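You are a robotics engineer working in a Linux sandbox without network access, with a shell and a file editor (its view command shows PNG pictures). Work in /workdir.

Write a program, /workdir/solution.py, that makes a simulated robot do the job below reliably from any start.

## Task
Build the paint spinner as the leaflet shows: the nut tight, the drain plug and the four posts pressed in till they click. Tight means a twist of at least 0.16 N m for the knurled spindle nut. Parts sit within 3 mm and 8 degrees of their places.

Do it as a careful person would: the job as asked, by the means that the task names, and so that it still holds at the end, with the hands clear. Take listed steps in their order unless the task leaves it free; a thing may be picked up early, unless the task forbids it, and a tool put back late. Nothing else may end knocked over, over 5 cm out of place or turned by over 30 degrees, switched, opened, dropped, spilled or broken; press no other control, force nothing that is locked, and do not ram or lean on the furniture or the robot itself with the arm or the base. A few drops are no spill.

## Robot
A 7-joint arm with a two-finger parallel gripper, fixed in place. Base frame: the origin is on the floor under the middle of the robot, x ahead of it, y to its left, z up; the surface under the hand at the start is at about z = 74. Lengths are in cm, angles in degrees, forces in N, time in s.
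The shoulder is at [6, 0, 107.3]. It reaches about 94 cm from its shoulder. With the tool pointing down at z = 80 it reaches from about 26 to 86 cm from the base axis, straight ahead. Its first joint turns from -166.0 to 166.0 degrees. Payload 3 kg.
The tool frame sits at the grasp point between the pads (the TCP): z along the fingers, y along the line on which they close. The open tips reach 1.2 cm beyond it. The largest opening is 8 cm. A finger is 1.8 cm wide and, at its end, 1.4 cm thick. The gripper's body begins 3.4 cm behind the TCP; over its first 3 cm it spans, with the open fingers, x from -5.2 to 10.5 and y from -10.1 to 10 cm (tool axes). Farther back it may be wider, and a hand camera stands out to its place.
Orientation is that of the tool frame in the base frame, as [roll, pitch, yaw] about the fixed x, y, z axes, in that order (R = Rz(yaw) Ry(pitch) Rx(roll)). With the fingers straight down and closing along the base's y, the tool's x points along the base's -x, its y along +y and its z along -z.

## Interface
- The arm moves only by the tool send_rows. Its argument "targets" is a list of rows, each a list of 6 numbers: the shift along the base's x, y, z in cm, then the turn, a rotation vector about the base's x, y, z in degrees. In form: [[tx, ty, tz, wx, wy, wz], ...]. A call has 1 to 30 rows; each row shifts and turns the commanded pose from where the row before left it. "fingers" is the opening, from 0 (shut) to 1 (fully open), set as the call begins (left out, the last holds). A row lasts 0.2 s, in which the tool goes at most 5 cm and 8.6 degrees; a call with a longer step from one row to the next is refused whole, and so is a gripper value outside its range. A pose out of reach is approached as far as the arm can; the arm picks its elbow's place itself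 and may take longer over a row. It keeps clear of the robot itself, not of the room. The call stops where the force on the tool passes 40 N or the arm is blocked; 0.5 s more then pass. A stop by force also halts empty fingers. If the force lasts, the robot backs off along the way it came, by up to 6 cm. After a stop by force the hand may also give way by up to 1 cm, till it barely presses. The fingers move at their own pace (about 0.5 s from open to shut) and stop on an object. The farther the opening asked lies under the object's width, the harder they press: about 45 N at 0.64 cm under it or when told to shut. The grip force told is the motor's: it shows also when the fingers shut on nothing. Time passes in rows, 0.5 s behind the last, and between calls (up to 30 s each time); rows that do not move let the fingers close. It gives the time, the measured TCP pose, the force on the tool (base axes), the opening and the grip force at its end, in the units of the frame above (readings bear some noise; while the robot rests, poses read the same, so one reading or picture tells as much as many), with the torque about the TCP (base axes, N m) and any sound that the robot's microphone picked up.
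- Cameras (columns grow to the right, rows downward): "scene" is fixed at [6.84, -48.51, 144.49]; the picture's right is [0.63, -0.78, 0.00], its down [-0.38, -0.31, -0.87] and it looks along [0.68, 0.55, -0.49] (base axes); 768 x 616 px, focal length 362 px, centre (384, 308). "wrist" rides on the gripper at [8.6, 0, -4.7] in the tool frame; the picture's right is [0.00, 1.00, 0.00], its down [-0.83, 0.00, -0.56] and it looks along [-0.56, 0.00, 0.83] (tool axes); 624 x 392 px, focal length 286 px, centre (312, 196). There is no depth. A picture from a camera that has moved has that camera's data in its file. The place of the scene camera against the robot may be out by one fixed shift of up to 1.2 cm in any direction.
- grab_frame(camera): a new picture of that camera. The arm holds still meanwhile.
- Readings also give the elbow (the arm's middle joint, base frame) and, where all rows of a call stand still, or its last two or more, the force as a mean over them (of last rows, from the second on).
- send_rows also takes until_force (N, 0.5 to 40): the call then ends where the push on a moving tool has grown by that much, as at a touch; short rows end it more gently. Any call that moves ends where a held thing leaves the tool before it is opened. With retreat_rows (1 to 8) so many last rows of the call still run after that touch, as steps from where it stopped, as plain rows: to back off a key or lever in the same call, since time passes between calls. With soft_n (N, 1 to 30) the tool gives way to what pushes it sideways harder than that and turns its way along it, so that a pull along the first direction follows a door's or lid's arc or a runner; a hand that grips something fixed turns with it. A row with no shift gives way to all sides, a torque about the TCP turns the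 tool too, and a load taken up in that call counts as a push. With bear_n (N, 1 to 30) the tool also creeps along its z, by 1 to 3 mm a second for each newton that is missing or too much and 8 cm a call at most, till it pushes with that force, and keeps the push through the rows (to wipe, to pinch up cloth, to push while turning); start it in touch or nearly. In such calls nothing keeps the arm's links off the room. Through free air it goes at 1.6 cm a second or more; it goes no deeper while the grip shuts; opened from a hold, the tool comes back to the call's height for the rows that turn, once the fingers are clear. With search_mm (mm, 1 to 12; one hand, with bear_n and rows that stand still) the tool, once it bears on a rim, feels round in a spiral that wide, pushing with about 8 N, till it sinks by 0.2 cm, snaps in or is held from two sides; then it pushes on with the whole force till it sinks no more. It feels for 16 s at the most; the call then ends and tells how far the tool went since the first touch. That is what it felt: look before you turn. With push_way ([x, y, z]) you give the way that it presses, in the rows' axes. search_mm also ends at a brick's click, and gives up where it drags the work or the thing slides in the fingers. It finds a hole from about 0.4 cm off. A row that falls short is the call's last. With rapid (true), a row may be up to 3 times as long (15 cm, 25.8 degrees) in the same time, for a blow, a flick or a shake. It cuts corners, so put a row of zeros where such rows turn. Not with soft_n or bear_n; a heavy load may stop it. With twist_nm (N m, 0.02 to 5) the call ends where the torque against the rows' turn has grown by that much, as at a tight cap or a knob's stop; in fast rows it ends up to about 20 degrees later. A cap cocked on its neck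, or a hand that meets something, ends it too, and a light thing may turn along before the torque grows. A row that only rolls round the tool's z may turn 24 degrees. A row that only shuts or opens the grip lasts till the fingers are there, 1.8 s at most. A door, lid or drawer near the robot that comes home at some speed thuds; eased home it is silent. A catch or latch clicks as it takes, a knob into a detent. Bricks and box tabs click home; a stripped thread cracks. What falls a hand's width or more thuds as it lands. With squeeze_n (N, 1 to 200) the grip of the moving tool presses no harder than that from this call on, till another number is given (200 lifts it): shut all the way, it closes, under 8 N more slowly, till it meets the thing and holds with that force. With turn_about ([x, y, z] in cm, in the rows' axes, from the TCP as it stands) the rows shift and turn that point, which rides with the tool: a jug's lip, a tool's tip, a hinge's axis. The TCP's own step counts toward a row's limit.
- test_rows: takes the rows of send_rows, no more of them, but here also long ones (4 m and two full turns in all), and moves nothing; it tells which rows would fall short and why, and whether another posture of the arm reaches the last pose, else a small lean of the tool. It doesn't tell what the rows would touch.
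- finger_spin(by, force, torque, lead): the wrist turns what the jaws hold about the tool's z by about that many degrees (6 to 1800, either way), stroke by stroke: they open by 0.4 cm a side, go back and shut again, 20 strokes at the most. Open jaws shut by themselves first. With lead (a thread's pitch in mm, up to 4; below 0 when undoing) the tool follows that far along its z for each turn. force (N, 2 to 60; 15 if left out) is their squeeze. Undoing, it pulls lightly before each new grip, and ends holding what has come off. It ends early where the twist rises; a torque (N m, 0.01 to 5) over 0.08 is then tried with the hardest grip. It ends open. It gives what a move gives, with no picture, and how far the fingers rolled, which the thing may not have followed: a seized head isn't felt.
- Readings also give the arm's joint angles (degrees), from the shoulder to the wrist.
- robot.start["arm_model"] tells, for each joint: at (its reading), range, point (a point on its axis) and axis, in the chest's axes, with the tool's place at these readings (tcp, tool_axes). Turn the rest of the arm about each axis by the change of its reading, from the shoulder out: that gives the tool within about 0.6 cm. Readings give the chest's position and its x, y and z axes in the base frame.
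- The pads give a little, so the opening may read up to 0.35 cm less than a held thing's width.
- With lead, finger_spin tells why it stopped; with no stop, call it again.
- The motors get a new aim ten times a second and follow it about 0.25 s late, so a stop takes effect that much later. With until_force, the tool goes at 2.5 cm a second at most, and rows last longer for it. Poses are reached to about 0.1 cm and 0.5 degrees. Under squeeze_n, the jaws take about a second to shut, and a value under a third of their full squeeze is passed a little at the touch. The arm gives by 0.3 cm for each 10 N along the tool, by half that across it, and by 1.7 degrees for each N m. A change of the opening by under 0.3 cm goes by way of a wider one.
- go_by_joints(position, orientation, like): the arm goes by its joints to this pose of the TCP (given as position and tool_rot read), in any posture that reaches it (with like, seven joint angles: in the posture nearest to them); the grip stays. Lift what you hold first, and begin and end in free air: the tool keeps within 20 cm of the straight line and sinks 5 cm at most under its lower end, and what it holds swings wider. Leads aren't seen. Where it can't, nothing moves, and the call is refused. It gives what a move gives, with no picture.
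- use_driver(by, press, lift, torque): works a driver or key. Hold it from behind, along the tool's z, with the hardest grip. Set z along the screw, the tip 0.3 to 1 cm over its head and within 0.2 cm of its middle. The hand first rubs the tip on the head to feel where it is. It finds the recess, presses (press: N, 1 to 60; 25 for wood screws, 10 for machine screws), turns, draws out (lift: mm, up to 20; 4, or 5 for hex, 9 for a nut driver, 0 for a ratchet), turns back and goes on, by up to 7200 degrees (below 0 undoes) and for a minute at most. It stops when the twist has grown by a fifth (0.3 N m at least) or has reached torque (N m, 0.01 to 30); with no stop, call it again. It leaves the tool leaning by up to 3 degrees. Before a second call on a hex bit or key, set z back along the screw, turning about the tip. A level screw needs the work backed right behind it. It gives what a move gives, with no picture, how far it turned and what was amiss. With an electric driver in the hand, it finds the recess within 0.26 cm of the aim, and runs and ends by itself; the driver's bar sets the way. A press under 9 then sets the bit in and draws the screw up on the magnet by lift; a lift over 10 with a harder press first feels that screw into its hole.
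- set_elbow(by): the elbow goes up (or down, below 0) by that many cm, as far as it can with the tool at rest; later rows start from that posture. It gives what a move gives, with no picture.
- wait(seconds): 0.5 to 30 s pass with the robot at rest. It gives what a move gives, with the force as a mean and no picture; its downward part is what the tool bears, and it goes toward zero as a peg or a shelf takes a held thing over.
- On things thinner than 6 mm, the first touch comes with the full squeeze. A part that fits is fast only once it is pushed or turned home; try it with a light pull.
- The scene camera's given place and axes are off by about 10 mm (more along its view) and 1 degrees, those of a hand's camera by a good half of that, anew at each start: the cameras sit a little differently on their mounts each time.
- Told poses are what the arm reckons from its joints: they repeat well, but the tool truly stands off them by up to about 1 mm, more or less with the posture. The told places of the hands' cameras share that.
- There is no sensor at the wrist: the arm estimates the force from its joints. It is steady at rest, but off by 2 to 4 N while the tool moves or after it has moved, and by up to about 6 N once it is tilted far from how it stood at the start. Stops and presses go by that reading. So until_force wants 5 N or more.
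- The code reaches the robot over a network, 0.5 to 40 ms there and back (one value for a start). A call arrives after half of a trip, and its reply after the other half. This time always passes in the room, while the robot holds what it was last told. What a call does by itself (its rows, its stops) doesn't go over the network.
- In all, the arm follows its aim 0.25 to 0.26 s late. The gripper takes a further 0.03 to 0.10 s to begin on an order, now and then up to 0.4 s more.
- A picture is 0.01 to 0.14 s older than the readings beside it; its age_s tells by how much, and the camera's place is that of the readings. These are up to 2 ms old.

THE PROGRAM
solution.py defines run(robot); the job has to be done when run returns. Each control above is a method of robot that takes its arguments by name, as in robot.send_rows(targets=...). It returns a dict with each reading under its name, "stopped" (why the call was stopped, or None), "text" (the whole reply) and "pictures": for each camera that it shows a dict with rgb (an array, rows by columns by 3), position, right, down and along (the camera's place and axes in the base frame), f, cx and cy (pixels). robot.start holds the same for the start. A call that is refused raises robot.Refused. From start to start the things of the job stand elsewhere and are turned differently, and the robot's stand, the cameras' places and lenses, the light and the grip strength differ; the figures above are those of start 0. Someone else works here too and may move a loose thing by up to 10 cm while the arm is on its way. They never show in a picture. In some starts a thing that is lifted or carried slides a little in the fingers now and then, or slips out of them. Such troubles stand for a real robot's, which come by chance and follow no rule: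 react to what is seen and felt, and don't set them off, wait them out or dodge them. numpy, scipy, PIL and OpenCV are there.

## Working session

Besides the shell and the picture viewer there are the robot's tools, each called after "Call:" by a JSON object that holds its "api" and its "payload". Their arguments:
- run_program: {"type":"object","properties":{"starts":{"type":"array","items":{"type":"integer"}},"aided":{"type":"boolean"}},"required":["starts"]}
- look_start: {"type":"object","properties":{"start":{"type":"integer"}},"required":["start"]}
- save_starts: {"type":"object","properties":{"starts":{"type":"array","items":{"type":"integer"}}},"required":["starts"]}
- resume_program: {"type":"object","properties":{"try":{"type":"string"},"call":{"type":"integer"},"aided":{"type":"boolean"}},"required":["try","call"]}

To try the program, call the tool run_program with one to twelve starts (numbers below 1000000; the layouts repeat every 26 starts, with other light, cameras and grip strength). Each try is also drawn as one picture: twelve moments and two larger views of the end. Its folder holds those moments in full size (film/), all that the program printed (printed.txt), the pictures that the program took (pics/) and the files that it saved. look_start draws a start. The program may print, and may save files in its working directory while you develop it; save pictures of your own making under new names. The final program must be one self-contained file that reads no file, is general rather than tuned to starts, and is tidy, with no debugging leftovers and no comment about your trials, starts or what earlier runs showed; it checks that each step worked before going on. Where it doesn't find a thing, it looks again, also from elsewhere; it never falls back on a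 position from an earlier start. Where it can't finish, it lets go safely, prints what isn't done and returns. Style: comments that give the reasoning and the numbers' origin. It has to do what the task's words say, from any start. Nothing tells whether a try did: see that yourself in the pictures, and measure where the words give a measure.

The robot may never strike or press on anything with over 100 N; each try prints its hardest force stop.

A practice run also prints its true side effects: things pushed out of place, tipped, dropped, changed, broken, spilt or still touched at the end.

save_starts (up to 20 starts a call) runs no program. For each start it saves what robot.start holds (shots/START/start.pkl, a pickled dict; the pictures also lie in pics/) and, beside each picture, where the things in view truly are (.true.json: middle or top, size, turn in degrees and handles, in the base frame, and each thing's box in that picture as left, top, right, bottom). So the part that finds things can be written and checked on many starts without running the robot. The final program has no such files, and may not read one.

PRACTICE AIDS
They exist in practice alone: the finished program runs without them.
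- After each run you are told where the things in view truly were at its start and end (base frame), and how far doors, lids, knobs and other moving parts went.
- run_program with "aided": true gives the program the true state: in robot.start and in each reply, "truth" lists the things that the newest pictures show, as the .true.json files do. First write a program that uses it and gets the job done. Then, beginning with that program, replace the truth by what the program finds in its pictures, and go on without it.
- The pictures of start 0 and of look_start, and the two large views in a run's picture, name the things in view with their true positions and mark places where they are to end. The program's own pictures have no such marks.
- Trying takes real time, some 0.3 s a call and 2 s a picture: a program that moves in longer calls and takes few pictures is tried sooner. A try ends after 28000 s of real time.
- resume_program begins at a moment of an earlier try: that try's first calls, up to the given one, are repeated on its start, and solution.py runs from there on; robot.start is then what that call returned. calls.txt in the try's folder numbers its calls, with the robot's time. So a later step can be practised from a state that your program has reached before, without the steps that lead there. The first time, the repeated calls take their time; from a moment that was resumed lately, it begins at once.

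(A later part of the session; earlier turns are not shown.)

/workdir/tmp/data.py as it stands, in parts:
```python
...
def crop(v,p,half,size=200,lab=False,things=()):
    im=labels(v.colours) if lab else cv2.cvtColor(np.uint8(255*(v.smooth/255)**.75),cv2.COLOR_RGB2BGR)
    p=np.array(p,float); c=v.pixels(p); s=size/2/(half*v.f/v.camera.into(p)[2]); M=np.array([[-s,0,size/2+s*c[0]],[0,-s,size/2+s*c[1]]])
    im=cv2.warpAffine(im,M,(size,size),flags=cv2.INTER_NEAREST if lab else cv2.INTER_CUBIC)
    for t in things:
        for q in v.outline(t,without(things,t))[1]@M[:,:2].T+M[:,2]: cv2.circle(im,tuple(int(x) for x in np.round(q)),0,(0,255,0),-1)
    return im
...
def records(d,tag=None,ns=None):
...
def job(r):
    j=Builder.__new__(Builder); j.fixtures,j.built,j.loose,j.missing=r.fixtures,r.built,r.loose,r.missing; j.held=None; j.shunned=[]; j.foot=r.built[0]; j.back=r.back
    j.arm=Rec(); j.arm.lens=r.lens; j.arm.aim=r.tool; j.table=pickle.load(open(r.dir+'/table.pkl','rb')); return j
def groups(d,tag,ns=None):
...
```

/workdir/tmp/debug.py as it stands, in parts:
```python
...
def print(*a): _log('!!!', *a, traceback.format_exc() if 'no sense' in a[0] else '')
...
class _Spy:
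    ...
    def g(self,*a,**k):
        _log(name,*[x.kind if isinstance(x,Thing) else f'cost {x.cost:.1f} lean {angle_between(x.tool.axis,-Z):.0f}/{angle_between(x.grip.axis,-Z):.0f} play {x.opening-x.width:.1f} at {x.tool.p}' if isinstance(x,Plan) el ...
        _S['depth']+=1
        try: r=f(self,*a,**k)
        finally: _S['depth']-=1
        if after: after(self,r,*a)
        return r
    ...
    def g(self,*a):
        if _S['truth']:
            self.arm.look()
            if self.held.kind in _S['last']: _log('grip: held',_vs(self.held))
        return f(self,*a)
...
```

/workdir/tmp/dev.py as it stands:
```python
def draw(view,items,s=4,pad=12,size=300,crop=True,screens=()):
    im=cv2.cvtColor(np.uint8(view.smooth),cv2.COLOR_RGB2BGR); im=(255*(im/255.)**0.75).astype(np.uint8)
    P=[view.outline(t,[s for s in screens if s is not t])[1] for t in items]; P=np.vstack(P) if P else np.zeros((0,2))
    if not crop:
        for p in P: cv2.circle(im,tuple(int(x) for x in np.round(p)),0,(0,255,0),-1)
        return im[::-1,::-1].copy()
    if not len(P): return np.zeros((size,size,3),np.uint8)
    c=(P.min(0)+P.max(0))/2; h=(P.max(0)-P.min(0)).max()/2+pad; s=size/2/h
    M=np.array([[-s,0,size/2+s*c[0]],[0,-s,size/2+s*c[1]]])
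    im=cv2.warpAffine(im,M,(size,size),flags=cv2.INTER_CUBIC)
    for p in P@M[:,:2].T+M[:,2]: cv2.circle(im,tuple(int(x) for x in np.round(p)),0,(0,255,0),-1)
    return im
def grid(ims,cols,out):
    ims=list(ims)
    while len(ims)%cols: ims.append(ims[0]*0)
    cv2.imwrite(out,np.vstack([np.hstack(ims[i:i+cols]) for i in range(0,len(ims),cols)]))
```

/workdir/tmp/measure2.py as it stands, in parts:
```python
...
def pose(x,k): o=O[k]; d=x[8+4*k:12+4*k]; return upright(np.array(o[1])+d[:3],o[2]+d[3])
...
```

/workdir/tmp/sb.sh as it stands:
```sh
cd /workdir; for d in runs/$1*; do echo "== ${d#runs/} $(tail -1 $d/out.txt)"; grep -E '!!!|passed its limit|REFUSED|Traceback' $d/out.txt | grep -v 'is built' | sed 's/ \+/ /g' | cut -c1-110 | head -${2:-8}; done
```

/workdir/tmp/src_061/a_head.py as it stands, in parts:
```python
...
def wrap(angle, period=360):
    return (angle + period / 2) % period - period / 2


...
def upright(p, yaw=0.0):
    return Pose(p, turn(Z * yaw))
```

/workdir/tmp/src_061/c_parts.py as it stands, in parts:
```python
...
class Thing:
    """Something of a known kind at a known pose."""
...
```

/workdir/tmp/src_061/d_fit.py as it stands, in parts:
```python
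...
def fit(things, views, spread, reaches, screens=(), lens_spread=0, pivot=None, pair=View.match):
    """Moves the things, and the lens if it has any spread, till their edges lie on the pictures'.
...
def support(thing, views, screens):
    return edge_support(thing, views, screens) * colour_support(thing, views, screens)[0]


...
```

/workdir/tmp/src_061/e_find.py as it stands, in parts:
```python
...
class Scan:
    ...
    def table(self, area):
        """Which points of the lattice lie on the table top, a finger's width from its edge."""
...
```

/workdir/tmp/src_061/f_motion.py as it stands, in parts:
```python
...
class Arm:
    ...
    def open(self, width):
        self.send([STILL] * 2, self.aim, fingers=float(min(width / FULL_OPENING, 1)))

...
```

Call:
{"api": "run_program", "payload": {"starts": [192,193,194,195,196,197,198,199,200,201,202,203], "aided": true}}

```text
start 192: the program ran to its end; ended at 1105 s after 604 calls; force stops 0; side effects: none; picture: runs/062_start192/film.png
truly, at the start (base frame, cm): splash bowl middle [56.9, 62.6, 76.5], turned -5.0 degrees; spacer sleeve middle [92.4, 1.2, 74.7], turned -152.0 degrees; ball bearing middle [60.2, -19.8, 74.5], turned 89.0 degrees; paint shield middle [84.8, -7.3, 74.6], turned -36.0 degrees; spinner hub middle [71.4, -2.2, 75.6], turned 57.0 degrees; wide washer middle [77.2, -4.5, 74.1], turned -96.0 degrees; red spinner arm middle [79.4, 10.3, 75.4], turned -3.0 degrees; yellow spinner arm middle [70.3, 4.3, 75.8], turned 5.0 degrees; drain plug middle [56.6, -14.2, 75.3], turned 52.0 degrees; red canvas post middle [80.8, 19.0, 76.0], turned 113.0 degrees; red canvas post middle [72.4, 45.7, 76.0], turned 142.0 degrees; yellow canvas post middle [58.0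, 44.2, 75.6], turned -8.0 degrees; yellow canvas post middle [49.0, 0.9, 75.6], turned 18.0 degrees; knurled spindle nut middle [75.6, -9.6, 74.7], turned 25.0 degrees; cast spinner foot middle [69.0, 33.0, 81.4], turned -90.0 degrees
truly, at the end (base frame, cm): splash bowl middle [68.9, 33.0, 78.5], turned -89.0 degrees; spacer sleeve middle [69.0, 32.9, 80.9], turned 106.0 degrees; paint shield middle [69.0, 32.9, 83.3], turned -147.0 degrees; spinner hub middle [69.0, 33.0, 85.6], turned 0.0 degrees; wide washer middle [69.0, 32.9, 87.3], turned -78.0 degrees; red spinner arm middle [69.0, 33.0, 86.0], turned 90.0 degrees; yellow spinner arm middle [69.0, 33.0, 86.8], turned 0.0 degrees; drain plug middle [59.5, 32.9, 77.3], turned 51.0 degrees; red canvas post middle [68.9, 41.0, 87.7], turned -7.0 degrees; red canvas post middle [69.0, 25.0, 87.7], turned -158.0 degrees; yellow canvas post middle [77.0, 33.0, 88.1], turned 62.0 degrees; yellow canvas post middle [61.0, 32.9, 88.1], turned 47.0 degrees; knurled spindle nut middle [69.0, 33.0, 88.2], turned 53.0 degrees; cast spinner foot middle [69.0, 33.0, 81.4], turned -90.0 degrees

start 193: the program ran to its end; ended at 1028 s after 555 calls; force stops 0; side effects: none; picture: runs/062_start193/film.png
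truly, at the start (base frame, cm): splash bowl middle [69.3, 51.7, 76.5], turned -99.0 degrees; spacer sleeve middle [47.8, -16.7, 74.7], turned 145.0 degrees; ball bearing middle [89.5, -14.2, 74.5], turned 124.0 degrees; paint shield middle [81.7, -11.8, 74.6], turned -156.0 degrees; spinner hub middle [75.0, -26.0, 75.6], turned -88.0 degrees; wide washer middle [73.9, -8.2, 74.1], turned -83.0 degrees; red spinner arm middle [76.2, 5.1, 75.8], turned 4.0 degrees; yellow spinner arm middle [74.5, -0.2, 75.8], turned -1.0 degrees; drain plug middle [50.8, 26.3, 75.3], turned 147.0 degrees; red canvas post middle [62.8, 35.5, 76.0], turned -1.0 degrees; red canvas post middle [61.2, 16.6, 76.0], turned -169.0 degrees; yellow canvas post middle [64.2, 8.4, 74.7], turned 0.0 degrees; yellow canvas post middle [62.2, -13.4, 75.6], turned 151.0 degrees; knurled spindle nut middle [55.2, -3.6, 74.7], turned 80.0 degrees
truly, at the end (base frame, cm): splash bowl middle [74.1, 27.9, 78.5], turned -91.0 degrees; spacer sleeve middle [74.1, 28.0, 80.9], turned 166.0 degrees; paint shield middle [74.0, 28.0, 83.3], turned -137.0 degrees; spinner hub middle [74.0, 28.0, 85.6], turned -88.0 degrees; wide washer middle [74.0, 28.0, 87.3], turned -58.0 degrees; red spinner arm middle [74.0, 28.0, 86.0], turned 92.0 degrees; yellow spinner arm middle [74.0, 28.0, 86.8], turned 2.0 degrees; red canvas post middle [73.7, 36.0, 87.7], turned 60.0 degrees; red canvas post middle [74.3, 20.0, 87.7], turned -169.0 degrees; yellow canvas post middle [82.0, 28.3, 88.1], turned 158.0 degrees; yellow canvas post middle [66.0, 27.8, 88.1], turned 171.0 degrees; knurled spindle nut middle [74.0, 28.0, 88.2], turned 98.0 degrees; cast spinner foot middle [74.0, 28.0, 81.4], turned -90.0 degrees

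start 194: the program ran to its end; ended at 1297 s after 714 calls; force stops 0; side effects: none; picture: runs/062_start194/film.png
truly, at the start (base frame, cm): splash bowl middle [60.7, 43.4, 76.5], turned 85.0 degrees; spacer sleeve middle [76.8, 1.6, 74.7], turned -22.0 degrees; ball bearing middle [50.0, -29.4, 74.5], turned -4.0 degrees; paint shield middle [75.3, -38.0, 74.6], turned -64.0 degrees; spinner hub middle [60.1, -25.1, 75.6], turned -117.0 degrees; wide washer middle [83.6, -30.8, 74.1], turned -54.0 degrees; red spinner arm middle [73.7, -9.8, 75.8], turned 7.0 degrees; yellow spinner arm middle [75.2, -17.2, 75.8], turned 5.0 degrees; drain plug middle [68.9, 1.8, 75.3], turned -145.0 degrees; red canvas post middle [81.7, -23.1, 76.0], turned 60.0 degrees; red canvas post middle [63.4, 21.1, 76.0], turned -61.0 degrees; yellow canvas post middle [88.4, -18.6, 75.6], turned -6.0 degrees; yellow canvas post middle [52.2, -19.3, 75.6], turned 87.0 degrees; knurled spindle nut middle [92.0, -12.4, 74.7], turned -84.0 degrees; cast spinner foot middle [74.0, 13.0, 81.4], turned -90.0 degrees
truly, at the end (base frame, cm): splash bowl middle [73.9, 12.9, 78.5], turned -90.0 degrees; spacer sleeve middle [74.0, 12.9, 80.9], turned -71.0 degrees; paint shield middle [74.0, 13.0, 83.3], turned -164.0 degrees; spinner hub middle [74.0, 13.0, 85.6], turned 178.0 degrees; wide washer middle [74.0, 13.0, 87.3], turned -29.0 degrees; red spinner arm middle [74.0, 13.0, 86.0], turned 88.0 degrees; yellow spinner arm middle [74.0, 13.0, 86.8], turned 0.0 degrees; drain plug middle [64.5, 13.0, 77.3], turned -166.0 degrees; red canvas post middle [73.7, 5.0, 87.7], turned -100.0 degrees; red canvas post middle [74.3, 21.0, 87.7], turned -1.0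 degrees; yellow canvas post middle [82.0, 13.0, 88.1], turned 17.0 degrees; yellow canvas post middle [66.0, 13.0, 88.1], turned 34.0 degrees; knurled spindle nut middle [74.0, 13.0, 88.2], turned 155.0 degrees; cast spinner foot middle [74.0, 13.0, 81.4], turned -90.0 degrees

start 195: the program ran to its end; ended at 1187 s after 621 calls; force stops 0; side effects: none; picture: runs/062_start195/film.png
truly, at the start (base frame, cm): splash bowl middle [17.6, 77.4, 76.5], turned 109.0 degrees; spacer sleeve middle [67.5, 48.0, 74.7], turned 57.0 degrees; ball bearing middle [60.9, 20.9, 74.5], turned -22.0 degrees; paint shield middle [78.6, 18.1, 74.6], turned 167.0 degrees; spinner hub middle [31.5, 38.5, 75.6], turned -92.0 degrees; wide washer middle [78.0, 32.6, 74.1], turned -63.0 degrees; red spinner arm middle [60.9, 48.3, 75.8], turned 49.0 degrees; yellow spinner arm middle [72.2, 44.3, 74.4], turned 38.0 degrees; drain plug middle [71.0, 51.8, 75.3], turned 44.0 degrees; red canvas post middle [64.9, 26.4, 76.0], turned 162.0 degrees; red canvas post middle [52.5, 53.4, 76.0], turned 55.0 degrees; yellow canvas post middle [55.5, 27.1, 75.6], turned 38.0 degrees; yellow canvas post middle [72.1, 36.0, 75.6], turned -177.0 degrees; knurled spindle nut middle [54.1, 32.4, 74.7], turned -79.0 degrees
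truly, at the end (base frame, cm): splash bowl middle [43.3, 61.5, 78.5], turned -45.0 degrees; spacer sleeve middle [43.1, 61.5, 80.9], turned 79.0 degrees; paint shield middle [43.2, 61.5, 83.3], turned -133.0 degrees; spinner hub middle [43.2, 61.5, 85.6], turned -45.0 degrees; wide washer middle [43.1, 61.5, 87.3], turned 164.0 degrees; red spinner arm middle [43.2, 61.6, 86.0], turned -45.0 degrees; yellow spinner arm middle [43.1, 61.6, 86.8], turned 44.0 degrees; drain plug middle [36.6, 54.8, 77.3], turned -116.0 degrees; red canvas post middle [48.8, 55.9, 87.7], turned -148.0 degrees; red canvas post middle [37.5, 67.2, 87.7], turned 96.0 degrees; yellow canvas post middle [48.9, 67.1, 88.1], turned 97.0 degrees; yellow canvas post middle [37.4, 56.0, 88.1], turned -178.0 degrees; knurled spindle nut middle [43.2, 61.5, 88.2], turned -76.0 degrees; cast spinner foot middle [43.2, 61.5, 81.4], turned -45.0 degrees

start 196: the program ran to its end; ended at 1349 s after 748 calls; force stops 0; side effects: none; picture: runs/062_start196/film.png
truly, at the start (base frame, cm): splash bowl middle [60.3, 48.0, 76.5], turned -4.0 degrees; spacer sleeve middle [48.1, -2.0, 74.7], turned 157.0 degrees; ball bearing middle [37.4, -2.4, 74.5], turned 56.0 degrees; paint shield middle [59.9, -33.6, 74.6], turned 92.0 degrees; spinner hub middle [89.1, -14.6, 75.6], turned -56.0 degrees; wide washer middle [58.5, -14.0, 74.1], turned -60.0 degrees; red spinner arm middle [56.4, 6.1, 74.4], turned 5.0 degrees; yellow spinner arm middle [72.7, -13.1, 75.6], turned 8.0 degrees; drain plug middle [49.8, -6.3, 75.3], turned -3.0 degrees; red canvas post middle [56.9, -3.2, 76.0], turned 25.0 degrees; red canvas post middle [68.7, 31.9, 76.0], turned -68.0 degrees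; yellow canvas post middle [83.4, 19.5, 75.6], turned 81.0 degrees; yellow canvas post middle [82.0, -6.0, 75.6], turned 117.0 degrees; knurled spindle nut middle [63.7, -25.5, 74.7], turned -82.0 degrees; cast spinner foot middle [69.0, 18.0, 81.4], turned -90.0 degrees
truly, at the end (base frame, cm): splash bowl middle [69.0, 18.1, 78.5], turned -89.0 degrees; spacer sleeve middle [69.0, 18.0, 80.9], turned 177.0 degrees; paint shield middle [69.0, 18.0, 83.3], turned 112.0 degrees; spinner hub middle [69.0, 18.0, 85.6], turned -88.0 degrees; wide washer middle [69.0, 18.0, 87.3], turned -70.0 degrees; red spinner arm middle [69.1, 18.1, 86.0], turned 92.0 degrees; yellow spinner arm middle [69.0, 18.1, 86.8], turned 1.0 degrees; drain plug middle [59.6, 18.0, 77.3], turned -63.0 degrees; red canvas post middle [68.8, 26.1, 87.7], turned 45.0 degrees; red canvas post middle [69.4, 10.1, 87.7], turned -17.0 degrees; yellow canvas post middle [61.0, 17.9, 88.1], turned 131.0 degrees; yellow canvas post middle [77.0, 18.2, 88.1], turned 126.0 degrees; knurled spindle nut middle [69.0, 18.0, 88.2], turned -61.0 degrees; cast spinner foot middle [69.0, 18.0, 81.4], turned -90.0 degrees

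start 197: the program ran to its end; ended at 1215 s after 650 calls; force stops 0; side effects: none; picture: runs/062_start197/film.png
truly, at the start (base frame, cm): splash bowl middle [57.7, 51.5, 76.5], turned -74.0 degrees; spacer sleeve middle [59.8, -11.2, 74.7], turned -147.0 degrees; ball bearing middle [54.2, 15.4, 74.5], turned 109.0 degrees; paint shield middle [46.6, -13.0, 74.6], turned -165.0 degrees; spinner hub middle [90.0, -10.5, 75.6], turned 52.0 degrees; wide washer middle [75.5, -23.4, 74.1], turned -92.0 degrees; red spinner arm middle [65.4, -0.9, 75.5], turned -2.0 degrees; yellow spinner arm middle [75.5, -6.6, 75.8], turned -2.0 degrees; drain plug middle [81.7, 35.0, 75.3], turned -37.0 degrees; red canvas post middle [69.6, 11.3, 76.0], turned 23.0 degrees; red canvas post middle [87.0, 15.8, 76.0], turned 46.0 degrees; yellow canvas post middle [58.7, 7.3, 75.6], turned 87.0 degrees; yellow canvas post middle [65.2, 12.3, 75.6], turned -67.0 degrees; knurled spindle nut middle [50.2, 9.3, 74.7], turned -12.0 degrees
truly, at the end (base frame, cm): splash bowl middle [73.9, 23.0, 78.5], turned -92.0 degrees; spacer sleeve middle [74.0, 23.0, 80.9], turned -128.0 degrees; paint shield middle [74.0, 23.0, 83.3], turned -145.0 degrees; spinner hub middle [74.0, 23.0, 85.6], turned 90.0 degrees; wide washer middle [74.0, 23.0, 87.3], turned -146.0 degrees; red spinner arm middle [74.0, 23.0, 86.0], turned 91.0 degrees; yellow spinner arm middle [74.1, 23.1, 86.8], turned 0.0 degrees; drain plug middle [64.5, 23.3, 77.3], turned 103.0 degrees; red canvas post middle [73.9, 31.0, 87.7], turned 85.0 degrees; red canvas post middle [74.2, 15.0, 87.7], turned -4.0 degrees; yellow canvas post middle [66.1, 23.0, 88.1], turned 107.0 degrees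; yellow canvas post middle [82.1, 23.1, 88.1], turned -98.0 degrees; knurled spindle nut middle [74.0, 23.0, 88.2], turned 6.0 degrees; cast spinner foot middle [74.0, 23.0, 81.4], turned -90.0 degrees

start 198: the program ran to its end; ended at 1235 s after 687 calls; force stops 0; side effects: none; picture: runs/062_start198/film.png
truly, at the start (base frame, cm): splash bowl middle [79.0, -12.0, 76.5], turned -56.0 degrees; spacer sleeve middle [48.4, -27.6, 74.7], turned 65.0 degrees; ball bearing middle [42.2, -67.3, 74.5], turned 171.0 degrees; paint shield middle [31.3, -42.2, 74.6], turned -35.0 degrees; spinner hub middle [67.7, -49.0, 75.6], turned -171.0 degrees; wide washer middle [26.3, -56.2, 74.1], turned -144.0 degrees; red spinner arm middle [44.3, -52.0, 75.8], turned -42.0 degrees; yellow spinner arm middle [41.5, -56.8, 75.8], turned -45.0 degrees; drain plug middle [22.9, -61.3, 75.3], turned 134.0 degrees; red canvas post middle [49.1, -51.6, 75.3], turned -27.0 degrees; red canvas post middle [45.6, -23.2, 76.0], turned -77.0 degrees; yellow canvas post middle [49.6, -32.4, 75.6], turned -171.0 degrees; yellow canvas post middle [55.9, -61.1, 75.6], turned -61.0 degrees; knurled spindle nut middle [36.6, -71.5, 74.7], turned 95.0 degrees; cast spinner foot middle [61.5, -36.1, 81.4], turned -135.0 degrees
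truly, at the end (base frame, cm): splash bowl middle [61.6, -36.0, 78.5], turned -134.0 degrees; spacer sleeve middle [61.6, -36.1, 80.9], turned -102.0 degrees; paint shield middle [61.5, -36.1, 83.3], turned -63.0 degrees; spinner hub middle [61.5, -36.1, 85.6], turned -135.0 degrees; wide washer middle [61.5, -36.1, 87.3], turned -162.0 degrees; red spinner arm middle [61.5, -36.0, 86.0], turned 46.0 degrees; yellow spinner arm middle [61.6, -36.1, 86.8], turned -44.0 degrees; drain plug middle [54.8, -29.5, 77.3], turned 93.0 degrees; red canvas post middle [56.0, -41.8, 87.7], turned 156.0 degrees; red canvas post middle [67.1, -30.3, 87.7], turned -106.0 degrees; yellow canvas post middle [55.9, -30.5, 88.1], turned 129.0 degrees; yellow canvas post middle [67.3, -41.7, 88.1], turned -51.0 degrees; knurled spindle nut middle [61.5, -36.1, 88.2], turned 65.0 degrees; cast spinner foot middle [61.5, -36.1, 81.4], turned -135.0 degrees

start 199: the program ran to its end; ended at 1032 s after 554 calls; force stops 0; side effects: none; picture: runs/062_start199/film.png
truly, at the start (base frame, cm): splash bowl middle [53.2, 37.2, 76.5], turned -107.0 degrees; spacer sleeve middle [48.1, -4.2, 74.7], turned 83.0 degrees; ball bearing middle [48.7, -31.5, 74.5], turned 96.0 degrees; paint shield middle [77.0, -31.4, 74.6], turned -150.0 degrees; spinner hub middle [47.8, -24.5, 75.6], turned -121.0 degrees; wide washer middle [68.4, -28.6, 74.1], turned -69.0 degrees; red spinner arm middle [72.4, -14.3, 75.8], turned -5.0 degrees; yellow spinner arm middle [69.5, -20.8, 75.8], turned 0.0 degrees; drain plug middle [54.8, 5.2, 75.3], turned 65.0 degrees; red canvas post middle [57.7, -24.4, 76.0], turned 90.0 degrees; red canvas post middle [78.1, -2.7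, 76.0], turned -78.0 degrees; yellow canvas post middle [56.2, -10.8, 75.6], turned 163.0 degrees; yellow canvas post middle [94.1, -11.4, 75.6], turned -30.0 degrees; knurled spindle nut middle [53.6, -0.4, 74.7], turned -60.0 degrees
truly, at the end (base frame, cm): splash bowl middle [69.1, 7.9, 78.5], turned -89.0 degrees; spacer sleeve middle [69.0, 7.9, 80.9], turned 92.0 degrees; paint shield middle [69.0, 8.0, 83.3], turned -140.0 degrees; spinner hub middle [69.0, 8.0, 85.6], turned -179.0 degrees; wide washer middle [69.0, 8.0, 87.3], turned -66.0 degrees; red spinner arm middle [69.0, 8.0, 86.0], turned 91.0 degrees; yellow spinner arm middle [69.1, 8.0, 86.8], turned 1.0 degrees; drain plug middle [59.7, 7.6, 77.3], turned -114.0 degrees; red canvas post middle [69.2, 0.0, 87.7], turned 90.0 degrees; red canvas post middle [68.9, 16.0, 87.7], turned 163.0 degrees; yellow canvas post middle [77.1, 8.2, 88.1], turned 112.0 degrees; yellow canvas post middle [61.1, 7.8, 88.1], turned 110.0 degrees; knurled spindle nut middle [69.0, 8.0, 88.2], turned -50.0 degrees; cast spinner foot middle [69.0, 8.0, 81.4], turned -90.0 degrees

start 200: the program ran to its end; ended at 1134 s after 607 calls; force stops 0; side effects: none; picture: runs/062_start200/film.png
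truly, at the start (base frame, cm): splash bowl middle [62.7, 45.8, 76.5], turned 147.0 degrees; spacer sleeve middle [81.7, -3.2, 74.7], turned -138.0 degrees; ball bearing middle [72.1, -38.7, 74.5], turned -151.0 degrees; paint shield middle [55.1, -10.9, 74.6], turned 168.0 degrees; spinner hub middle [49.0, 17.4, 75.6], turned 28.0 degrees; wide washer middle [78.7, -24.8, 74.1], turned -110.0 degrees; red spinner arm middle [67.0, -4.1, 75.8], turned 3.0 degrees; yellow spinner arm middle [71.0, -11.4, 75.8], turned 4.0 degrees; drain plug middle [55.3, 21.8, 75.3], turned -132.0 degrees; red canvas post middle [80.6, -17.8, 76.0], turned 152.0 degrees; red canvas post middle [75.6, 5.0, 74.7], turned -179.0 degrees; yellow canvas post middle [55.9, 4.9, 75.6], turned 148.0 degrees; yellow canvas post middle [86.6, 7.9, 75.6], turned 80.0 degrees; knurled spindle nut middle [61.9, 4.3, 74.7], turned -42.0 degrees
truly, at the end (base frame, cm): splash bowl middle [68.9, 18.1, 78.5], turned -89.0 degrees; spacer sleeve middle [69.0, 18.1, 80.9], turned 179.0 degrees; paint shield middle [69.0, 18.0, 83.3], turned -173.0 degrees; spinner hub middle [69.0, 18.1, 85.6], turned -2.0 degrees; wide washer middle [69.0, 18.0, 87.3], turned -120.0 degrees; red spinner arm middle [69.0, 18.1, 86.0], turned 88.0 degrees; yellow spinner arm middle [69.0, 18.1, 86.8], turned -2.0 degrees; drain plug middle [59.5, 17.9, 77.3], turned 58.0 degrees; red canvas post middle [69.3, 26.1, 87.7], turned 173.0 degrees; red canvas post middle [68.8, 10.1, 87.7], turned 125.0 degrees; yellow canvas post middle [77.0, 17.8, 88.1], turned 77.0 degrees; yellow canvas post middle [61.0, 18.4, 88.1], turned 138.0 degrees; knurled spindle nut middle [69.0, 18.0, 88.2], turned 67.0 degrees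; cast spinner foot middle [69.0, 18.0, 81.4], turned -90.0 degrees

start 201: the program ran to its end; ended at 2214 s after 1426 calls; force stops 0; side effects: none; picture: runs/062_start201/film.png
truly, at the start (base frame, cm): splash bowl middle [87.4, 5.5, 76.5], turned 88.0 degrees; spacer sleeve middle [79.3, -41.1, 74.7], turned -109.0 degrees; ball bearing middle [39.9, -33.4, 74.5], turned 44.0 degrees; paint shield middle [23.9, -48.7, 74.6], turned 105.0 degrees; spinner hub middle [49.1, -64.8, 75.6], turned -159.0 degrees; wide washer middle [48.0, -52.5, 74.1], turned -128.0 degrees; red spinner arm middle [49.9, -34.5, 75.4], turned -49.0 degrees; yellow spinner arm middle [58.6, -53.1, 75.4], turned -33.0 degrees; drain plug middle [55.9, -27.3, 75.3], turned 73.0 degrees; red canvas post middle [47.6, -21.4, 76.0], turned -78.0 degrees; red canvas post middle [35.0, -58.2, 76.0], turned -44.0 degrees; yellow canvas post middle [40.0, -46.3, 75.6], turned 9.0 degrees; yellow canvas post middle [45.2, -48.5, 75.6], turned -93.0 degrees; knurled spindle nut middle [46.9, -58.6, 74.7], turned -119.0 degrees; cast spinner foot middle [72.1, -25.5, 81.4], turned -135.0 degrees
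truly, at the end (base frame, cm): splash bowl middle [72.1, -25.5, 78.5], turned -135.0 degrees; spacer sleeve middle [72.2, -25.5, 80.9], turned 81.0 degrees; paint shield middle [72.2, -25.5, 83.3], turned 86.0 degrees; spinner hub middle [72.2, -25.5, 85.6], turned 137.0 degrees; red spinner arm middle [72.4, -25.6, 87.0], turned -133.0 degrees; yellow spinner arm middle [76.3, 7.7, 74.4], turned 0.0 degrees; red canvas post middle [47.6, -21.4, 76.0], turned -78.0 degrees; yellow canvas post middle [40.0, -46.3, 75.6], turned 9.0 degrees; cast spinner foot middle [72.2, -25.5, 81.4], turned -125.0 degrees

start 202: the program ran to its end; ended at 1457 s after 808 calls; force stops 0; side effects: none; picture: runs/062_start202/film.png
truly, at the start (base frame, cm): splash bowl middle [62.1, 50.7, 76.5], turned 62.0 degrees; spacer sleeve middle [91.6, -3.1, 74.7], turned -143.0 degrees; ball bearing middle [49.3, 7.3, 74.5], turned 124.0 degrees; paint shield middle [84.6, -15.0, 74.6], turned 29.0 degrees; spinner hub middle [70.7, -11.9, 75.6], turned -134.0 degrees; wide washer middle [77.2, -15.0, 74.1], turned -95.0 degrees; red spinner arm middle [76.0, 1.0, 75.8], turned -4.0 degrees; yellow spinner arm middle [76.7, -4.8, 75.8], turned 5.0 degrees; drain plug middle [83.5, -27.6, 75.3], turned -141.0 degrees; red canvas post middle [55.1, 2.4, 76.0], turned 168.0 degrees; red canvas post middle [94.5, 1.8, 76.0], turned 98.0 degrees; yellow canvas post middle [54.5, -12.7, 75.6], turned 138.0 degrees; yellow canvas post middle [55.7, -23.5, 75.6], turned 90.0 degrees; knurled spindle nut middle [69.8, -27.1, 74.7], turned 134.0 degrees
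truly, at the end (base frame, cm): splash bowl middle [74.0, 22.9, 78.5], turned -91.0 degrees; spacer sleeve middle [74.0, 23.0, 80.9], turned 7.0 degrees; paint shield middle [74.0, 23.0, 83.3], turned 60.0 degrees; spinner hub middle [74.0, 23.0, 85.6], turned -175.0 degrees; wide washer middle [74.0, 23.0, 87.3], turned -77.0 degrees; red spinner arm middle [74.0, 22.9, 86.0], turned 94.0 degrees; yellow spinner arm middle [74.0, 23.0, 86.8], turned 4.0 degrees; drain plug middle [64.6, 23.1, 77.3], turned 27.0 degrees; red canvas post middle [73.5, 30.9, 87.7], turned -169.0 degrees; red canvas post middle [74.5, 15.0, 87.7], turned -162.0 degrees; yellow canvas post middle [82.0, 23.6, 88.1], turned 158.0 degrees; yellow canvas post middle [66.0, 22.4, 88.1], turned 112.0 degrees; knurled spindle nut middle [74.0, 23.0, 88.2], turned 154.0 degrees; cast spinner foot middle [74.0, 23.0, 81.4], turned -90.0 degrees

start 203: the program ran to its end; ended at 1040 s after 557 calls; force stops 0; side effects: none; picture: runs/062_start203/film.png
truly, at the start (base frame, cm): splash bowl middle [52.0, 47.9, 76.5], turned -97.0 degrees; spacer sleeve middle [55.0, -26.3, 74.7], turned -174.0 degrees; ball bearing middle [49.2, -18.9, 74.5], turned -138.0 degrees; paint shield middle [76.0, -15.8, 74.6], turned -118.0 degrees; spinner hub middle [84.4, -10.8, 75.6], turned 29.0 degrees; wide washer middle [61.1, -14.4, 74.1], turned -91.0 degrees; red spinner arm middle [72.1, 1.6, 75.8], turned 2.0 degrees; yellow spinner arm middle [70.5, -5.5, 75.8], turned -1.0 degrees; drain plug middle [59.2, 2.0, 75.3], turned 110.0 degrees; red canvas post middle [51.4, 27.4, 76.0], turned -24.0 degrees; red canvas post middle [54.2, -5.4, 76.0], turned -76.0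 degrees; yellow canvas post middle [55.8, 20.6, 75.6], turned 177.0 degrees; yellow canvas post middle [50.7, 8.0, 75.6], turned 14.0 degrees; knurled spindle nut middle [60.5, -19.5, 74.7], turned -128.0 degrees; cast spinner foot middle [69.0, 23.0, 81.4], turned -90.0 degrees
truly, at the end (base frame, cm): splash bowl middle [69.0, 22.9, 78.5], turned -92.0 degrees; spacer sleeve middle [69.0, 23.0, 80.9], turned -153.0 degrees; paint shield middle [69.0, 23.0, 83.3], turned -99.0 degrees; spinner hub middle [69.0, 23.0, 85.6], turned -87.0 degrees; wide washer middle [69.0, 23.0, 87.3], turned -115.0 degrees; red spinner arm middle [69.0, 23.1, 86.0], turned 94.0 degrees; yellow spinner arm middle [69.0, 23.0, 86.8], turned 4.0 degrees; drain plug middle [59.6, 23.2, 77.3], turned 60.0 degrees; red canvas post middle [68.5, 31.0, 87.7], turned 7.0 degrees; red canvas post middle [69.6, 15.1, 87.7], turned -66.0 degrees; yellow canvas post middle [77.0, 23.7, 88.1], turned 148.0 degrees; yellow canvas post middle [61.1, 22.4, 88.1], turned 34.0 degrees; knurled spindle nut middle [69.0, 23.0, 88.2], turned -108.0 degrees; cast spinner foot middle [69.0, 23.0, 81.4], turned -90.0 degrees
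```

```bash
cd /workdir; sh tmp/sb.sh 062 8
```

```text
== 062_start192  604 END clock 1104.6 cpu 72 pictures 106
== 062_start193  555 END clock 1028.2 cpu 68 pictures 102
== 062_start194  714 END clock 1297.4 cpu 96 pictures 132
 413 !!! Setback: the washer slipped out of the fingers. 
 471 !!! Setback: the washer has swung round in the fingers. 
 473 !!! Setback: the washer slipped out of the fingers. 
 663 !!! Setback: the yellow post slipped out of the fingers. 
== 062_start195  621 END clock 1187.1 cpu 73 pictures 107
== 062_start196  748 END clock 1348.9 cpu 92 pictures 146
 289 !!! Setback: the bearing slipped out of the fingers. 
 326 !!! Setback: the bearing slipped out of the fingers. 
 510 !!! Setback: the washer slipped out of the fingers. 
== 062_start197  650 END clock 1215.0 cpu 81 pictures 114
== 062_start198  687 END clock 1235.0 cpu 88 pictures 133
 247 !!! Setback: the fingers missed the bearing. 
 529 !!! Setback: the red post does not click. 
== 062_start199  554 END clock 1031.8 cpu 71 pictures 102
== 062_start200  607 END clock 1133.8 cpu 80 pictures 112
== 062_start201 1426 END clock 2214.0 cpu 151 pictures 209
 78 !!! Setback: the sleeve has moved. 
 564 !!! Setback: the red arm does not go down. 
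 619 !!! Setback: the red arm slipped out of the fingers. 
 714 !!! Setback: the yellow arm does not go down. 
 825 !!! Setback: the yellow arm does not go down. 
 933 !!! Setback: the yellow arm does not go down. 
1040 !!! Setback: the yellow arm does not go down. 
1151 !!! Setback: the yellow arm does not go down. 
== 062_start202  808 END clock 1456.6 cpu 100 pictures 156
 141 !!! Setback: the plug has moved. 
 305 !!! Setback: the plug slipped out of the fingers. 
 352 !!! Setback: the plug slipped out of the fingers. 
== 062_start203  557 END clock 1039.9 cpu 69 pictures 99
```

```bash
cd /workdir; awk '$1>=420 && $1<=730' runs/062_start201/out.txt | grep -v "~ send" | cut -c1-170; awk '$1>=420 && $1<=730' runs/062_start201/out.txt | grep "~ send" | cut -c1-80 | awk 'NR%3==1' | head -24
```

```text
 426     sits support 0.91 bearing true [72.1, -25.6, 82.2] err [-0.01  0.    0.01] tilt 0/0
 426   sits bearing true [72.1, -25.6, 82.2] err [-0.01  0.06  0.  ] tilt 0/0 | foot [ 72.09 -25.54]
 426 mount shield 0
 426   pick shield cost 0.0 lean 0/0 play 1.8 at [ 23.84 -48.73  75.35]
 430     confirm support 0.92 shield true [23.9, -48.7, 74.6] err [-0.01 -0.07  0.05] tilt 0/0
 445   grip: held shield true [72.2, -25.6, 90.2] err [-0.1   0.1   0.06] tilt 0/0
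 454     sits support 0.81 shield true [72.2, -25.5, 83.3] err [-0.01 -0.04 -0.13] tilt 0/0
 454   sits shield true [72.2, -25.5, 83.3] err [-0.11 -0.04  0.05] tilt 0/0 | foot [ 72.09 -25.54]
 454 mount hub 0
 454   pick hub cost 0.0 lean 0/0 play 1.8 at [ 49.02 -64.84  75.5 ]
 458     confirm support 0.87 hub true [49.1, -64.8, 75.6] err [-0.08 -0.09 -0.03] tilt 0/0 yaw -1
 473   grip: held hub true [72.1, -25.7, 91.1] err [-0.01  0.11 -0.02] tilt 0/0 yaw 0
 481     sits support 0.79 hub true [72.2, -25.6, 85.6] err [-0.08 -0.03 -0.06] tilt 0/0 yaw -2
 481   sits hub true [72.2, -25.6, 85.6] err [-0.11  0.06 -0.03] tilt 0/0 yaw 6 | foot [ 72.09 -25.54]
 481 mount red arm 0
 489   inspected red arm true [49.9, -34.5, 75.4] err [-0.06 -0.   -0.01] tilt 6/6 yaw 0
 489   pick red arm cost 0.6 lean 3/3 play 0.9 at [ 49.81 -34.47  76.24]
 492     confirm support 0.90 red arm true [49.9, -34.5, 75.4] err [-0.04 -0.04 -0.01] tilt 6/6 yaw 0
 506   grip: held red arm true [72.1, -25.5, 89.9] err [-0.01 -0.02 -0.04] tilt 0/0 yaw -0
 564 !!! Setback: the red arm does not go down. 
 564 set_down
 579   inspected red arm true [76.2, 7.8, 74.4] err [-0.07 -0.06  0.09] tilt 1/0 yaw -0
 587 mount red arm 1
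 596   inspected red arm true [76.2, 7.8, 74.4] err [-0.09 -0.03  0.04] tilt 0/0 yaw -0
 596   pick red arm cost 0.4 lean 0/0 play 1.8 at [76.11  7.76 75.37]
 602     confirm support 0.85 red arm true [76.2, 7.8, 74.4] err [-0.01  0.06  0.04] tilt 0/0 yaw -0
 619   LOSE check_hold red arm true [72.0, -25.6, 90.8] err [ 0.06  0.07 -0.87] tilt 0/0 yaw 0
 619 !!! Setback: the red arm slipped out of the fingers. 
 627 mount red arm 2
 633     sits support 0.47 red arm true [72.3, -25.7, 87.0] err [-0.18  0.1  -0.33] tilt 0/29 yaw -0
 633   sits red arm true [72.3, -25.7, 87.0] err [ 0.09 -0.09 -1.  ] tilt 0/29 yaw -0 | foot [ 72.09 -25.54]
 633 mount yellow arm 0
 641   inspected yellow arm true [58.6, -53.1, 75.4] err [-0.06 -0.04  0.05] tilt 6/6 yaw 1
 641   pick yellow arm cost 0.4 lean 3/4 play 1.8 at [ 58.56 -53.17  76.3 ]
 645     confirm support 0.92 yellow arm true [58.6, -53.1, 75.4] err [-0.07 -0.02  0.05] tilt 6/6 yaw 0
 657   see_in_hand support 0.66 yellow arm true [72.1, -25.6, 91.3] err [ 0.39 -0.28 -0.31] tilt 2/0 yaw -1
 657   see_in_hand support 0.84 yellow arm true [72.1, -25.6, 91.3] err [-0.03 -0.02 -0.04] tilt 1/0 yaw -0
 659   grip: held yellow arm true [72.1, -25.6, 89.9] err [-0.01  0.07  0.11] tilt 0/0 yaw -0
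 714 !!! Setback: the yellow arm does not go down. 
 714 set_down
 730   inspected yellow arm true [76.3, 7.8, 74.4] err [-0.09 -0.07  0.08] tilt 2/0 yaw 0
 507   ~ send_rows [72.18, -25.5, 88.22] F [-0.9, 0.4, -1.7] w 2.74   stopped in
 514   ~ send_rows [72.28, -25.34, 88.36] F [-1.6, -0.2, -1.1] w 2.74   stopped 
 520   ~ send_rows [72.0, -25.29, 88.36] F [-2.4, 1.1, -2.4] w 2.74   stopped in
 526   ~ send_rows [71.89, -25.35, 88.35] F [0.2, 0.8, -1.4] w 2.74   stopped in
 532   ~ send_rows [71.87, -25.62, 88.37] F [-1.5, 2.9, -2.6] w 2.74   stopped i
 540   ~ send_rows [72.08, -25.9, 88.36] F [-2.1, 0.1, -3.0] w 2.74   stopped in
 547   ~ send_rows [72.38, -25.79, 88.37] F [-2.7, 0.3, -1.5] w 2.74   stopped i
 553   ~ send_rows [72.46, -25.47, 88.36] F [-1.5, 0.7, -2.9] w 2.74   stopped i
 559   ~ send_rows [72.34, -25.11, 88.36] F [-0.9, 1.1, -1.1] w 2.74   stopped i
 617   ~ send_rows [72.07, -25.53, 91.09] F [-0.7, 1.9, -1.5] w 0.0   stopped in
 664   ~ send_rows [72.0, -25.61, 89.4] F [-2.1, 1.1, -2.5] w 2.74   stopped in 
 670   ~ send_rows [72.25, -25.63, 89.37] F [-0.9, 0.6, -0.2] w 2.74   stopped i
 676   ~ send_rows [72.32, -25.45, 89.38] F [-3.3, 0.2, -1.5] w 2.74   stopped i
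 682   ~ send_rows [72.09, -25.2, 89.36] F [-1.8, 0.7, -0.8] w 2.74   stopped in
 689   ~ send_rows [71.84, -25.17, 89.36] F [-0.8, 0.8, -2.9] w 2.74   stopped i
 695   ~ send_rows [71.65, -25.49, 89.37] F [-1.1, 0.4, -1.1] w 2.74   stopped i
 701   ~ send_rows [71.86, -25.85, 89.38] F [-3.8, -1.5, -1.1] w 2.74   stopped 
 707   ~ send_rows [72.17, -25.93, 89.37] F [-3.6, 0.2, -1.8] w 2.74   stopped i
 713   ~ send_rows [72.43, -25.71, 89.39] F [-2.6, 1.2, -0.4] w 2.74   stopped i
```

```bash
cd /workdir && cat > tmp/t4.py <<'EOF'
exec(open('/workdir/tmp/data.py').read())
ims=[]
for r in records('062_start201',None,list(range(474,482))+list(range(620,634))):
    print(r.n,r.tags); ims.append(crop(r.view,[72.2,-25.5,86.5],4 if r.n<500 else 10,330))
while len(ims)%4: ims.append(ims[0]*0)
cv2.imwrite('tmp/o.png',np.vstack([np.hstack(ims[k:k+4]) for k in range(0,len(ims),4)]))
EOF
OMP_NUM_THREADS=1 python tmp/t4.py; cat src/b_shape.py | sed -n 1,170p | grep -n -A22 "def gap"
```

```text
478 ['views_of', 'sits', 'mount', 'advance', '<module>']
481 ['views_of', 'sits', 'mount', 'advance', '<module>']
622 ['views_of', 'measure_spinner', 'advance', '<module>', '_run_code']
625 ['views_of', 'measure_spinner', 'advance', '<module>', '_run_code']
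627 ['views_of', 'measure_spinner', 'advance', '<module>', '_run_code']
630 ['views_of', 'sits', 'mount', 'advance', '<module>']
633 ['views_of', 'sits', 'mount', 'advance', '<module>']
74:    def gap(self, points):
75-        """About how far the points are from the solid; below 0 inside it."""
76-        best = np.full(points.shape[:-1], np.inf)
77-        for k, solid in enumerate(self.solids):
78-            gap = np.maximum(*self.prism_gap(solid, points))
79-            for bore, count in self.bores:
80-                if k < count:
81-                    gap = np.maximum(gap, -self.prism_gap(bore, points)[0])
82-            best = np.minimum(best, gap)
83-        return best
84-
85-    @functools.cached_property
86-    def height(self):
87-        return max(solid[2] for solid in self.solids)
88-
89-    @functools.cached_property
90-    def radius(self):
91-        return max(np.linalg.norm(solid[0]) for solid in self.solids)
92-
93-    @functools.cached_property
94-    def ball(self):
95-        return np.hypot(self.radius, self.height / 2)
96-
```

View /workdir/tmp/o.png

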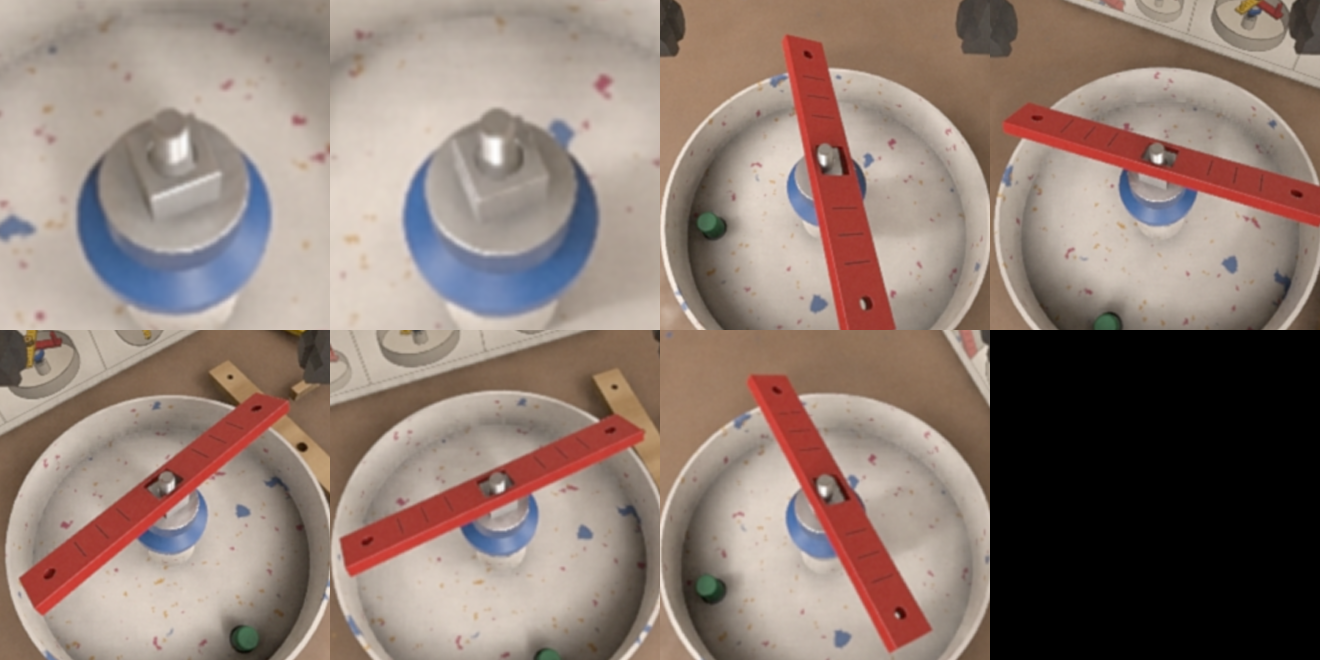

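```bash
cd /workdir && echo "after fit:"; grep -h "sits support .* hub" runs/0[4-6]*/out.txt | sed 's/.*yaw //' | sed 's/-0$/0/' | sort -n | uniq -c | tr '\n' ';'; echo; echo "after follow:"; grep -h "sits hub" runs/0[4-6]*/out.txt | sed 's/.*yaw //' | awk '{print $1+0}' | sort -n | uniq -c | tr '\n' ';'; echo; for k in bowl plug sleeve bearing shield hub "red arm" "yellow arm" washer nut "red post" "yellow post"; do echo -n "$k: "; grep -h -B1 "  sits $k" runs/0[4-6]*/out.txt | grep "sits support .... $k" | awk '{print $4}' | sort -n | head -8 | tr '\n' ' '; echo; done
cat > tmp/t5.py <<'EOF'
exec(open('/workdir/tmp/data.py').read())
def test(d):
  for tag in ('sits','measure_spinner'):
    for G in groups(d,tag):
        r=G[-1]; j=job(r); views=[g.view for g in G][-3:]
        if j.built[-1].kind!=('shield' if tag=='sits' else 'hub'): continue
        tr=[t for g in G for t in (g.truth or {}).get('hub',[])]
        if not tr or abs(tr[-1]['centre'][2]-85.6)>0.2: continue
        y=tr[-1]['yaw']; screens=[t for t in j.built if t.kind!='hub']
        base=j.foot.pose.p+Z*10
        A=np.arange(-44,46,2); s0=[support(Thing('hub',upright(base,y+a)),views,[]) for a in A]
        h=Thing('hub',upright(base,y+30)); fit([h],views,(0.3,0.3,0.2,0,0,0),(5,3,2),screens)
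        s1=[support(Thing('hub',upright(h.pose.p,y+a)),views,screens) for a in A]
        c=[]
        for a in range(-41,45,10):
            h=Thing('hub',upright(base,y+a)); fit([h],views,(0.3,0.3,0.2,0,0,10),(5,3,2),screens); c.append((support(h,views,screens),wrap(h.pose.yaw-y,90)))
        print(os.path.basename(d),r.n,len(views),'old',A[np.argmax(s0)],'%.2f'%(max(s0)-s0[22]),'centred',A[np.argmax(s1)],'%.2f'%(max(s1)-s1[22]),'fits %.1f'%max(c)[1],flush=True)
for d in sys.argv[1:]:
    for f in sorted(glob.glob('/workdir/runs/'+d)):
        if os.path.exists(f+'/rec.pkl') and os.path.exists(f+'/table.pkl'): test(f)
EOF
(OMP_NUM_THREADS=1 timeout 500 python tmp/t5.py '06[0-2]*' > tmp/c1.txt 2>&1 &) ; OMP_NUM_THREADS=1 timeout 500 python tmp/t5.py '044*' '048*' '056*' > tmp/c2.txt 2>&1; sleep 10; cat tmp/c1.txt tmp/c2.txt > tmp/c3.txt; grep 201 tmp/c3.txt; wc -l tmp/c3.txt; for c in 5 8 11; do awk -v c=$c '{printf "%.0f\n", $c}' tmp/c3.txt | sed 's/-0/0/' | sort -n | uniq -c | tr -s ' ' | tr '\n' ';'; echo; done
```

```text
after fit:
      1 -3;      3 -2;     11 -1;     28 0;     26 1;      1 39;      1  257     sits support 0.74 hub [43.06 61.47 85.57] tilt 0;      1  264     sits support 0.84 hub [69.   22.89 85.47] tilt 0;      1  274     sits support 0.80 hub [69.02  7.93 85.52] tilt 0;      1  290     sits support 0.85 hub [ 72.09 -25.4   85.4 ] tilt 0;      1  330     sits support 0.77 hub [ 61.54 -36.1   85.48] tilt 0;      1  352     sits support 0.84 hub [69.13 17.91 85.55] tilt 0;      1  371     sits support 0.78 hub [73.99 22.94 85.46] tilt 0;      1  387     sits support 0.84 hub [43.2  61.54 85.61] tilt 0;      1  457     sits support 0.83 hub [73.89 33.28 85.48] tilt 0;
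after follow:
      1 -3;      2 -2;     11 -1;     28 0;     26 1;      1 6;      1 39;      1 257;      1 264;      1 274;      1 290;      1 330;      1 352;      1 371;      1 387;      1 457;
bowl: 0.81 0.82 0.83 0.83 0.83 0.86 0.89 0.90 
plug: 
sleeve: 0.47 0.55 0.69 0.70 0.71 0.71 0.71 0.72 
bearing: 0.69 0.75 0.76 0.76 0.78 0.79 0.79 0.79 
shield: 0.62 0.68 0.74 0.74 0.74 0.74 0.75 0.75 
hub: 0.65 0.74 0.75 0.76 0.76 0.76 0.76 0.77 
red arm: 0.47 0.71 0.72 0.73 0.73 0.73 0.74 0.74 
yellow arm: 0.81 0.82 0.82 0.82 0.83 0.83 0.83 0.84 
washer: 0.79 0.79 0.81 0.81 0.83 0.84 0.84 0.84 
nut: 0.72 0.72 0.72 0.74 0.76 0.76 0.77 0.77 
red post: 
yellow post: 
66 tmp/c3.txt
 2 -22; 1 -16; 3 -4; 14 -2; 22 0; 12 2; 2 12; 1 14; 3 16; 1 24; 1 26; 2 32; 1 40; 1 42;
 1 -24; 1 -18; 1 -16; 1 -12; 1 -4; 8 -2; 27 0; 14 2; 1 10; 1 12; 3 14; 1 18; 1 28; 1 32; 2 34; 1 38; 1 44;
 1 -42; 1 -24; 1 -19; 1 -16; 1 -2; 4 -1; 24 0; 19 1; 2 2; 1 5; 1 11; 1 15; 1 21; 1 22; 1 32; 2 33; 1 34; 1 35; 1 40; 1 43;
```

```bash
cd /workdir && cat tmp/c1.txt tmp/c2.txt > tmp/c3.txt; wc -l tmp/c3.txt; awk '($5>3||$5<-3||$11>2.5||$11<-2.5)' tmp/c3.txt; grep -H "sits hub.*yaw 39" runs/0[4-6]*/out.txt | cut -c1-150
```

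```text
69 tmp/c3.txt
060_start170 396 3 old 12 0.03 centred 38 0.04 fits 40.1
060_start170 517 3 old 16 0.03 centred -24 0.05 fits -23.8
060_start170 637 3 old 26 0.01 centred 14 0.01 fits 15.3
060_start170 654 3 old 16 0.02 centred 14 0.01 fits 10.9
060_start170 671 3 old 14 0.02 centred 10 0.03 fits -42.5
060_start170 687 3 old 16 0.02 centred 14 0.02 fits 33.5
060_start170 710 3 old 32 0.03 centred 34 0.04 fits 33.4
060_start170 728 3 old 0 0.00 centred 12 0.01 fits -15.6
060_start170 744 3 old -16 0.01 centred -12 0.01 fits 5.3
060_start170 760 3 old -22 0.01 centred -18 0.01 fits -18.6
060_start170 782 3 old 24 0.03 centred 18 0.04 fits 20.9
060_start170 799 3 old 32 0.04 centred 34 0.05 fits 32.9
060_start170 816 3 old 42 0.03 centred 44 0.04 fits 43.0
060_start170 832 3 old 40 0.03 centred 32 0.04 fits 31.7
060_start170 855 3 old -22 0.01 centred -16 0.01 fits 34.8
060_start170 874 3 old 12 0.01 centred 28 0.03 fits 22.5
061_start181 360 2 old -4 0.01 centred 0 0.00 fits 0.7
048_start143 343 2 old -4 0.01 centred 2 0.01 fits 0.1
056_start153 327 3 old -4 0.01 centred 0 0.00 fits 0.0
runs/047_start122/out.txt: 570   sits hub true [69.0, 18.0, 85.6] err [-0.06  0.04 -0.03] tilt 0/0 yaw 39 | foot [68.94 18.04]
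```

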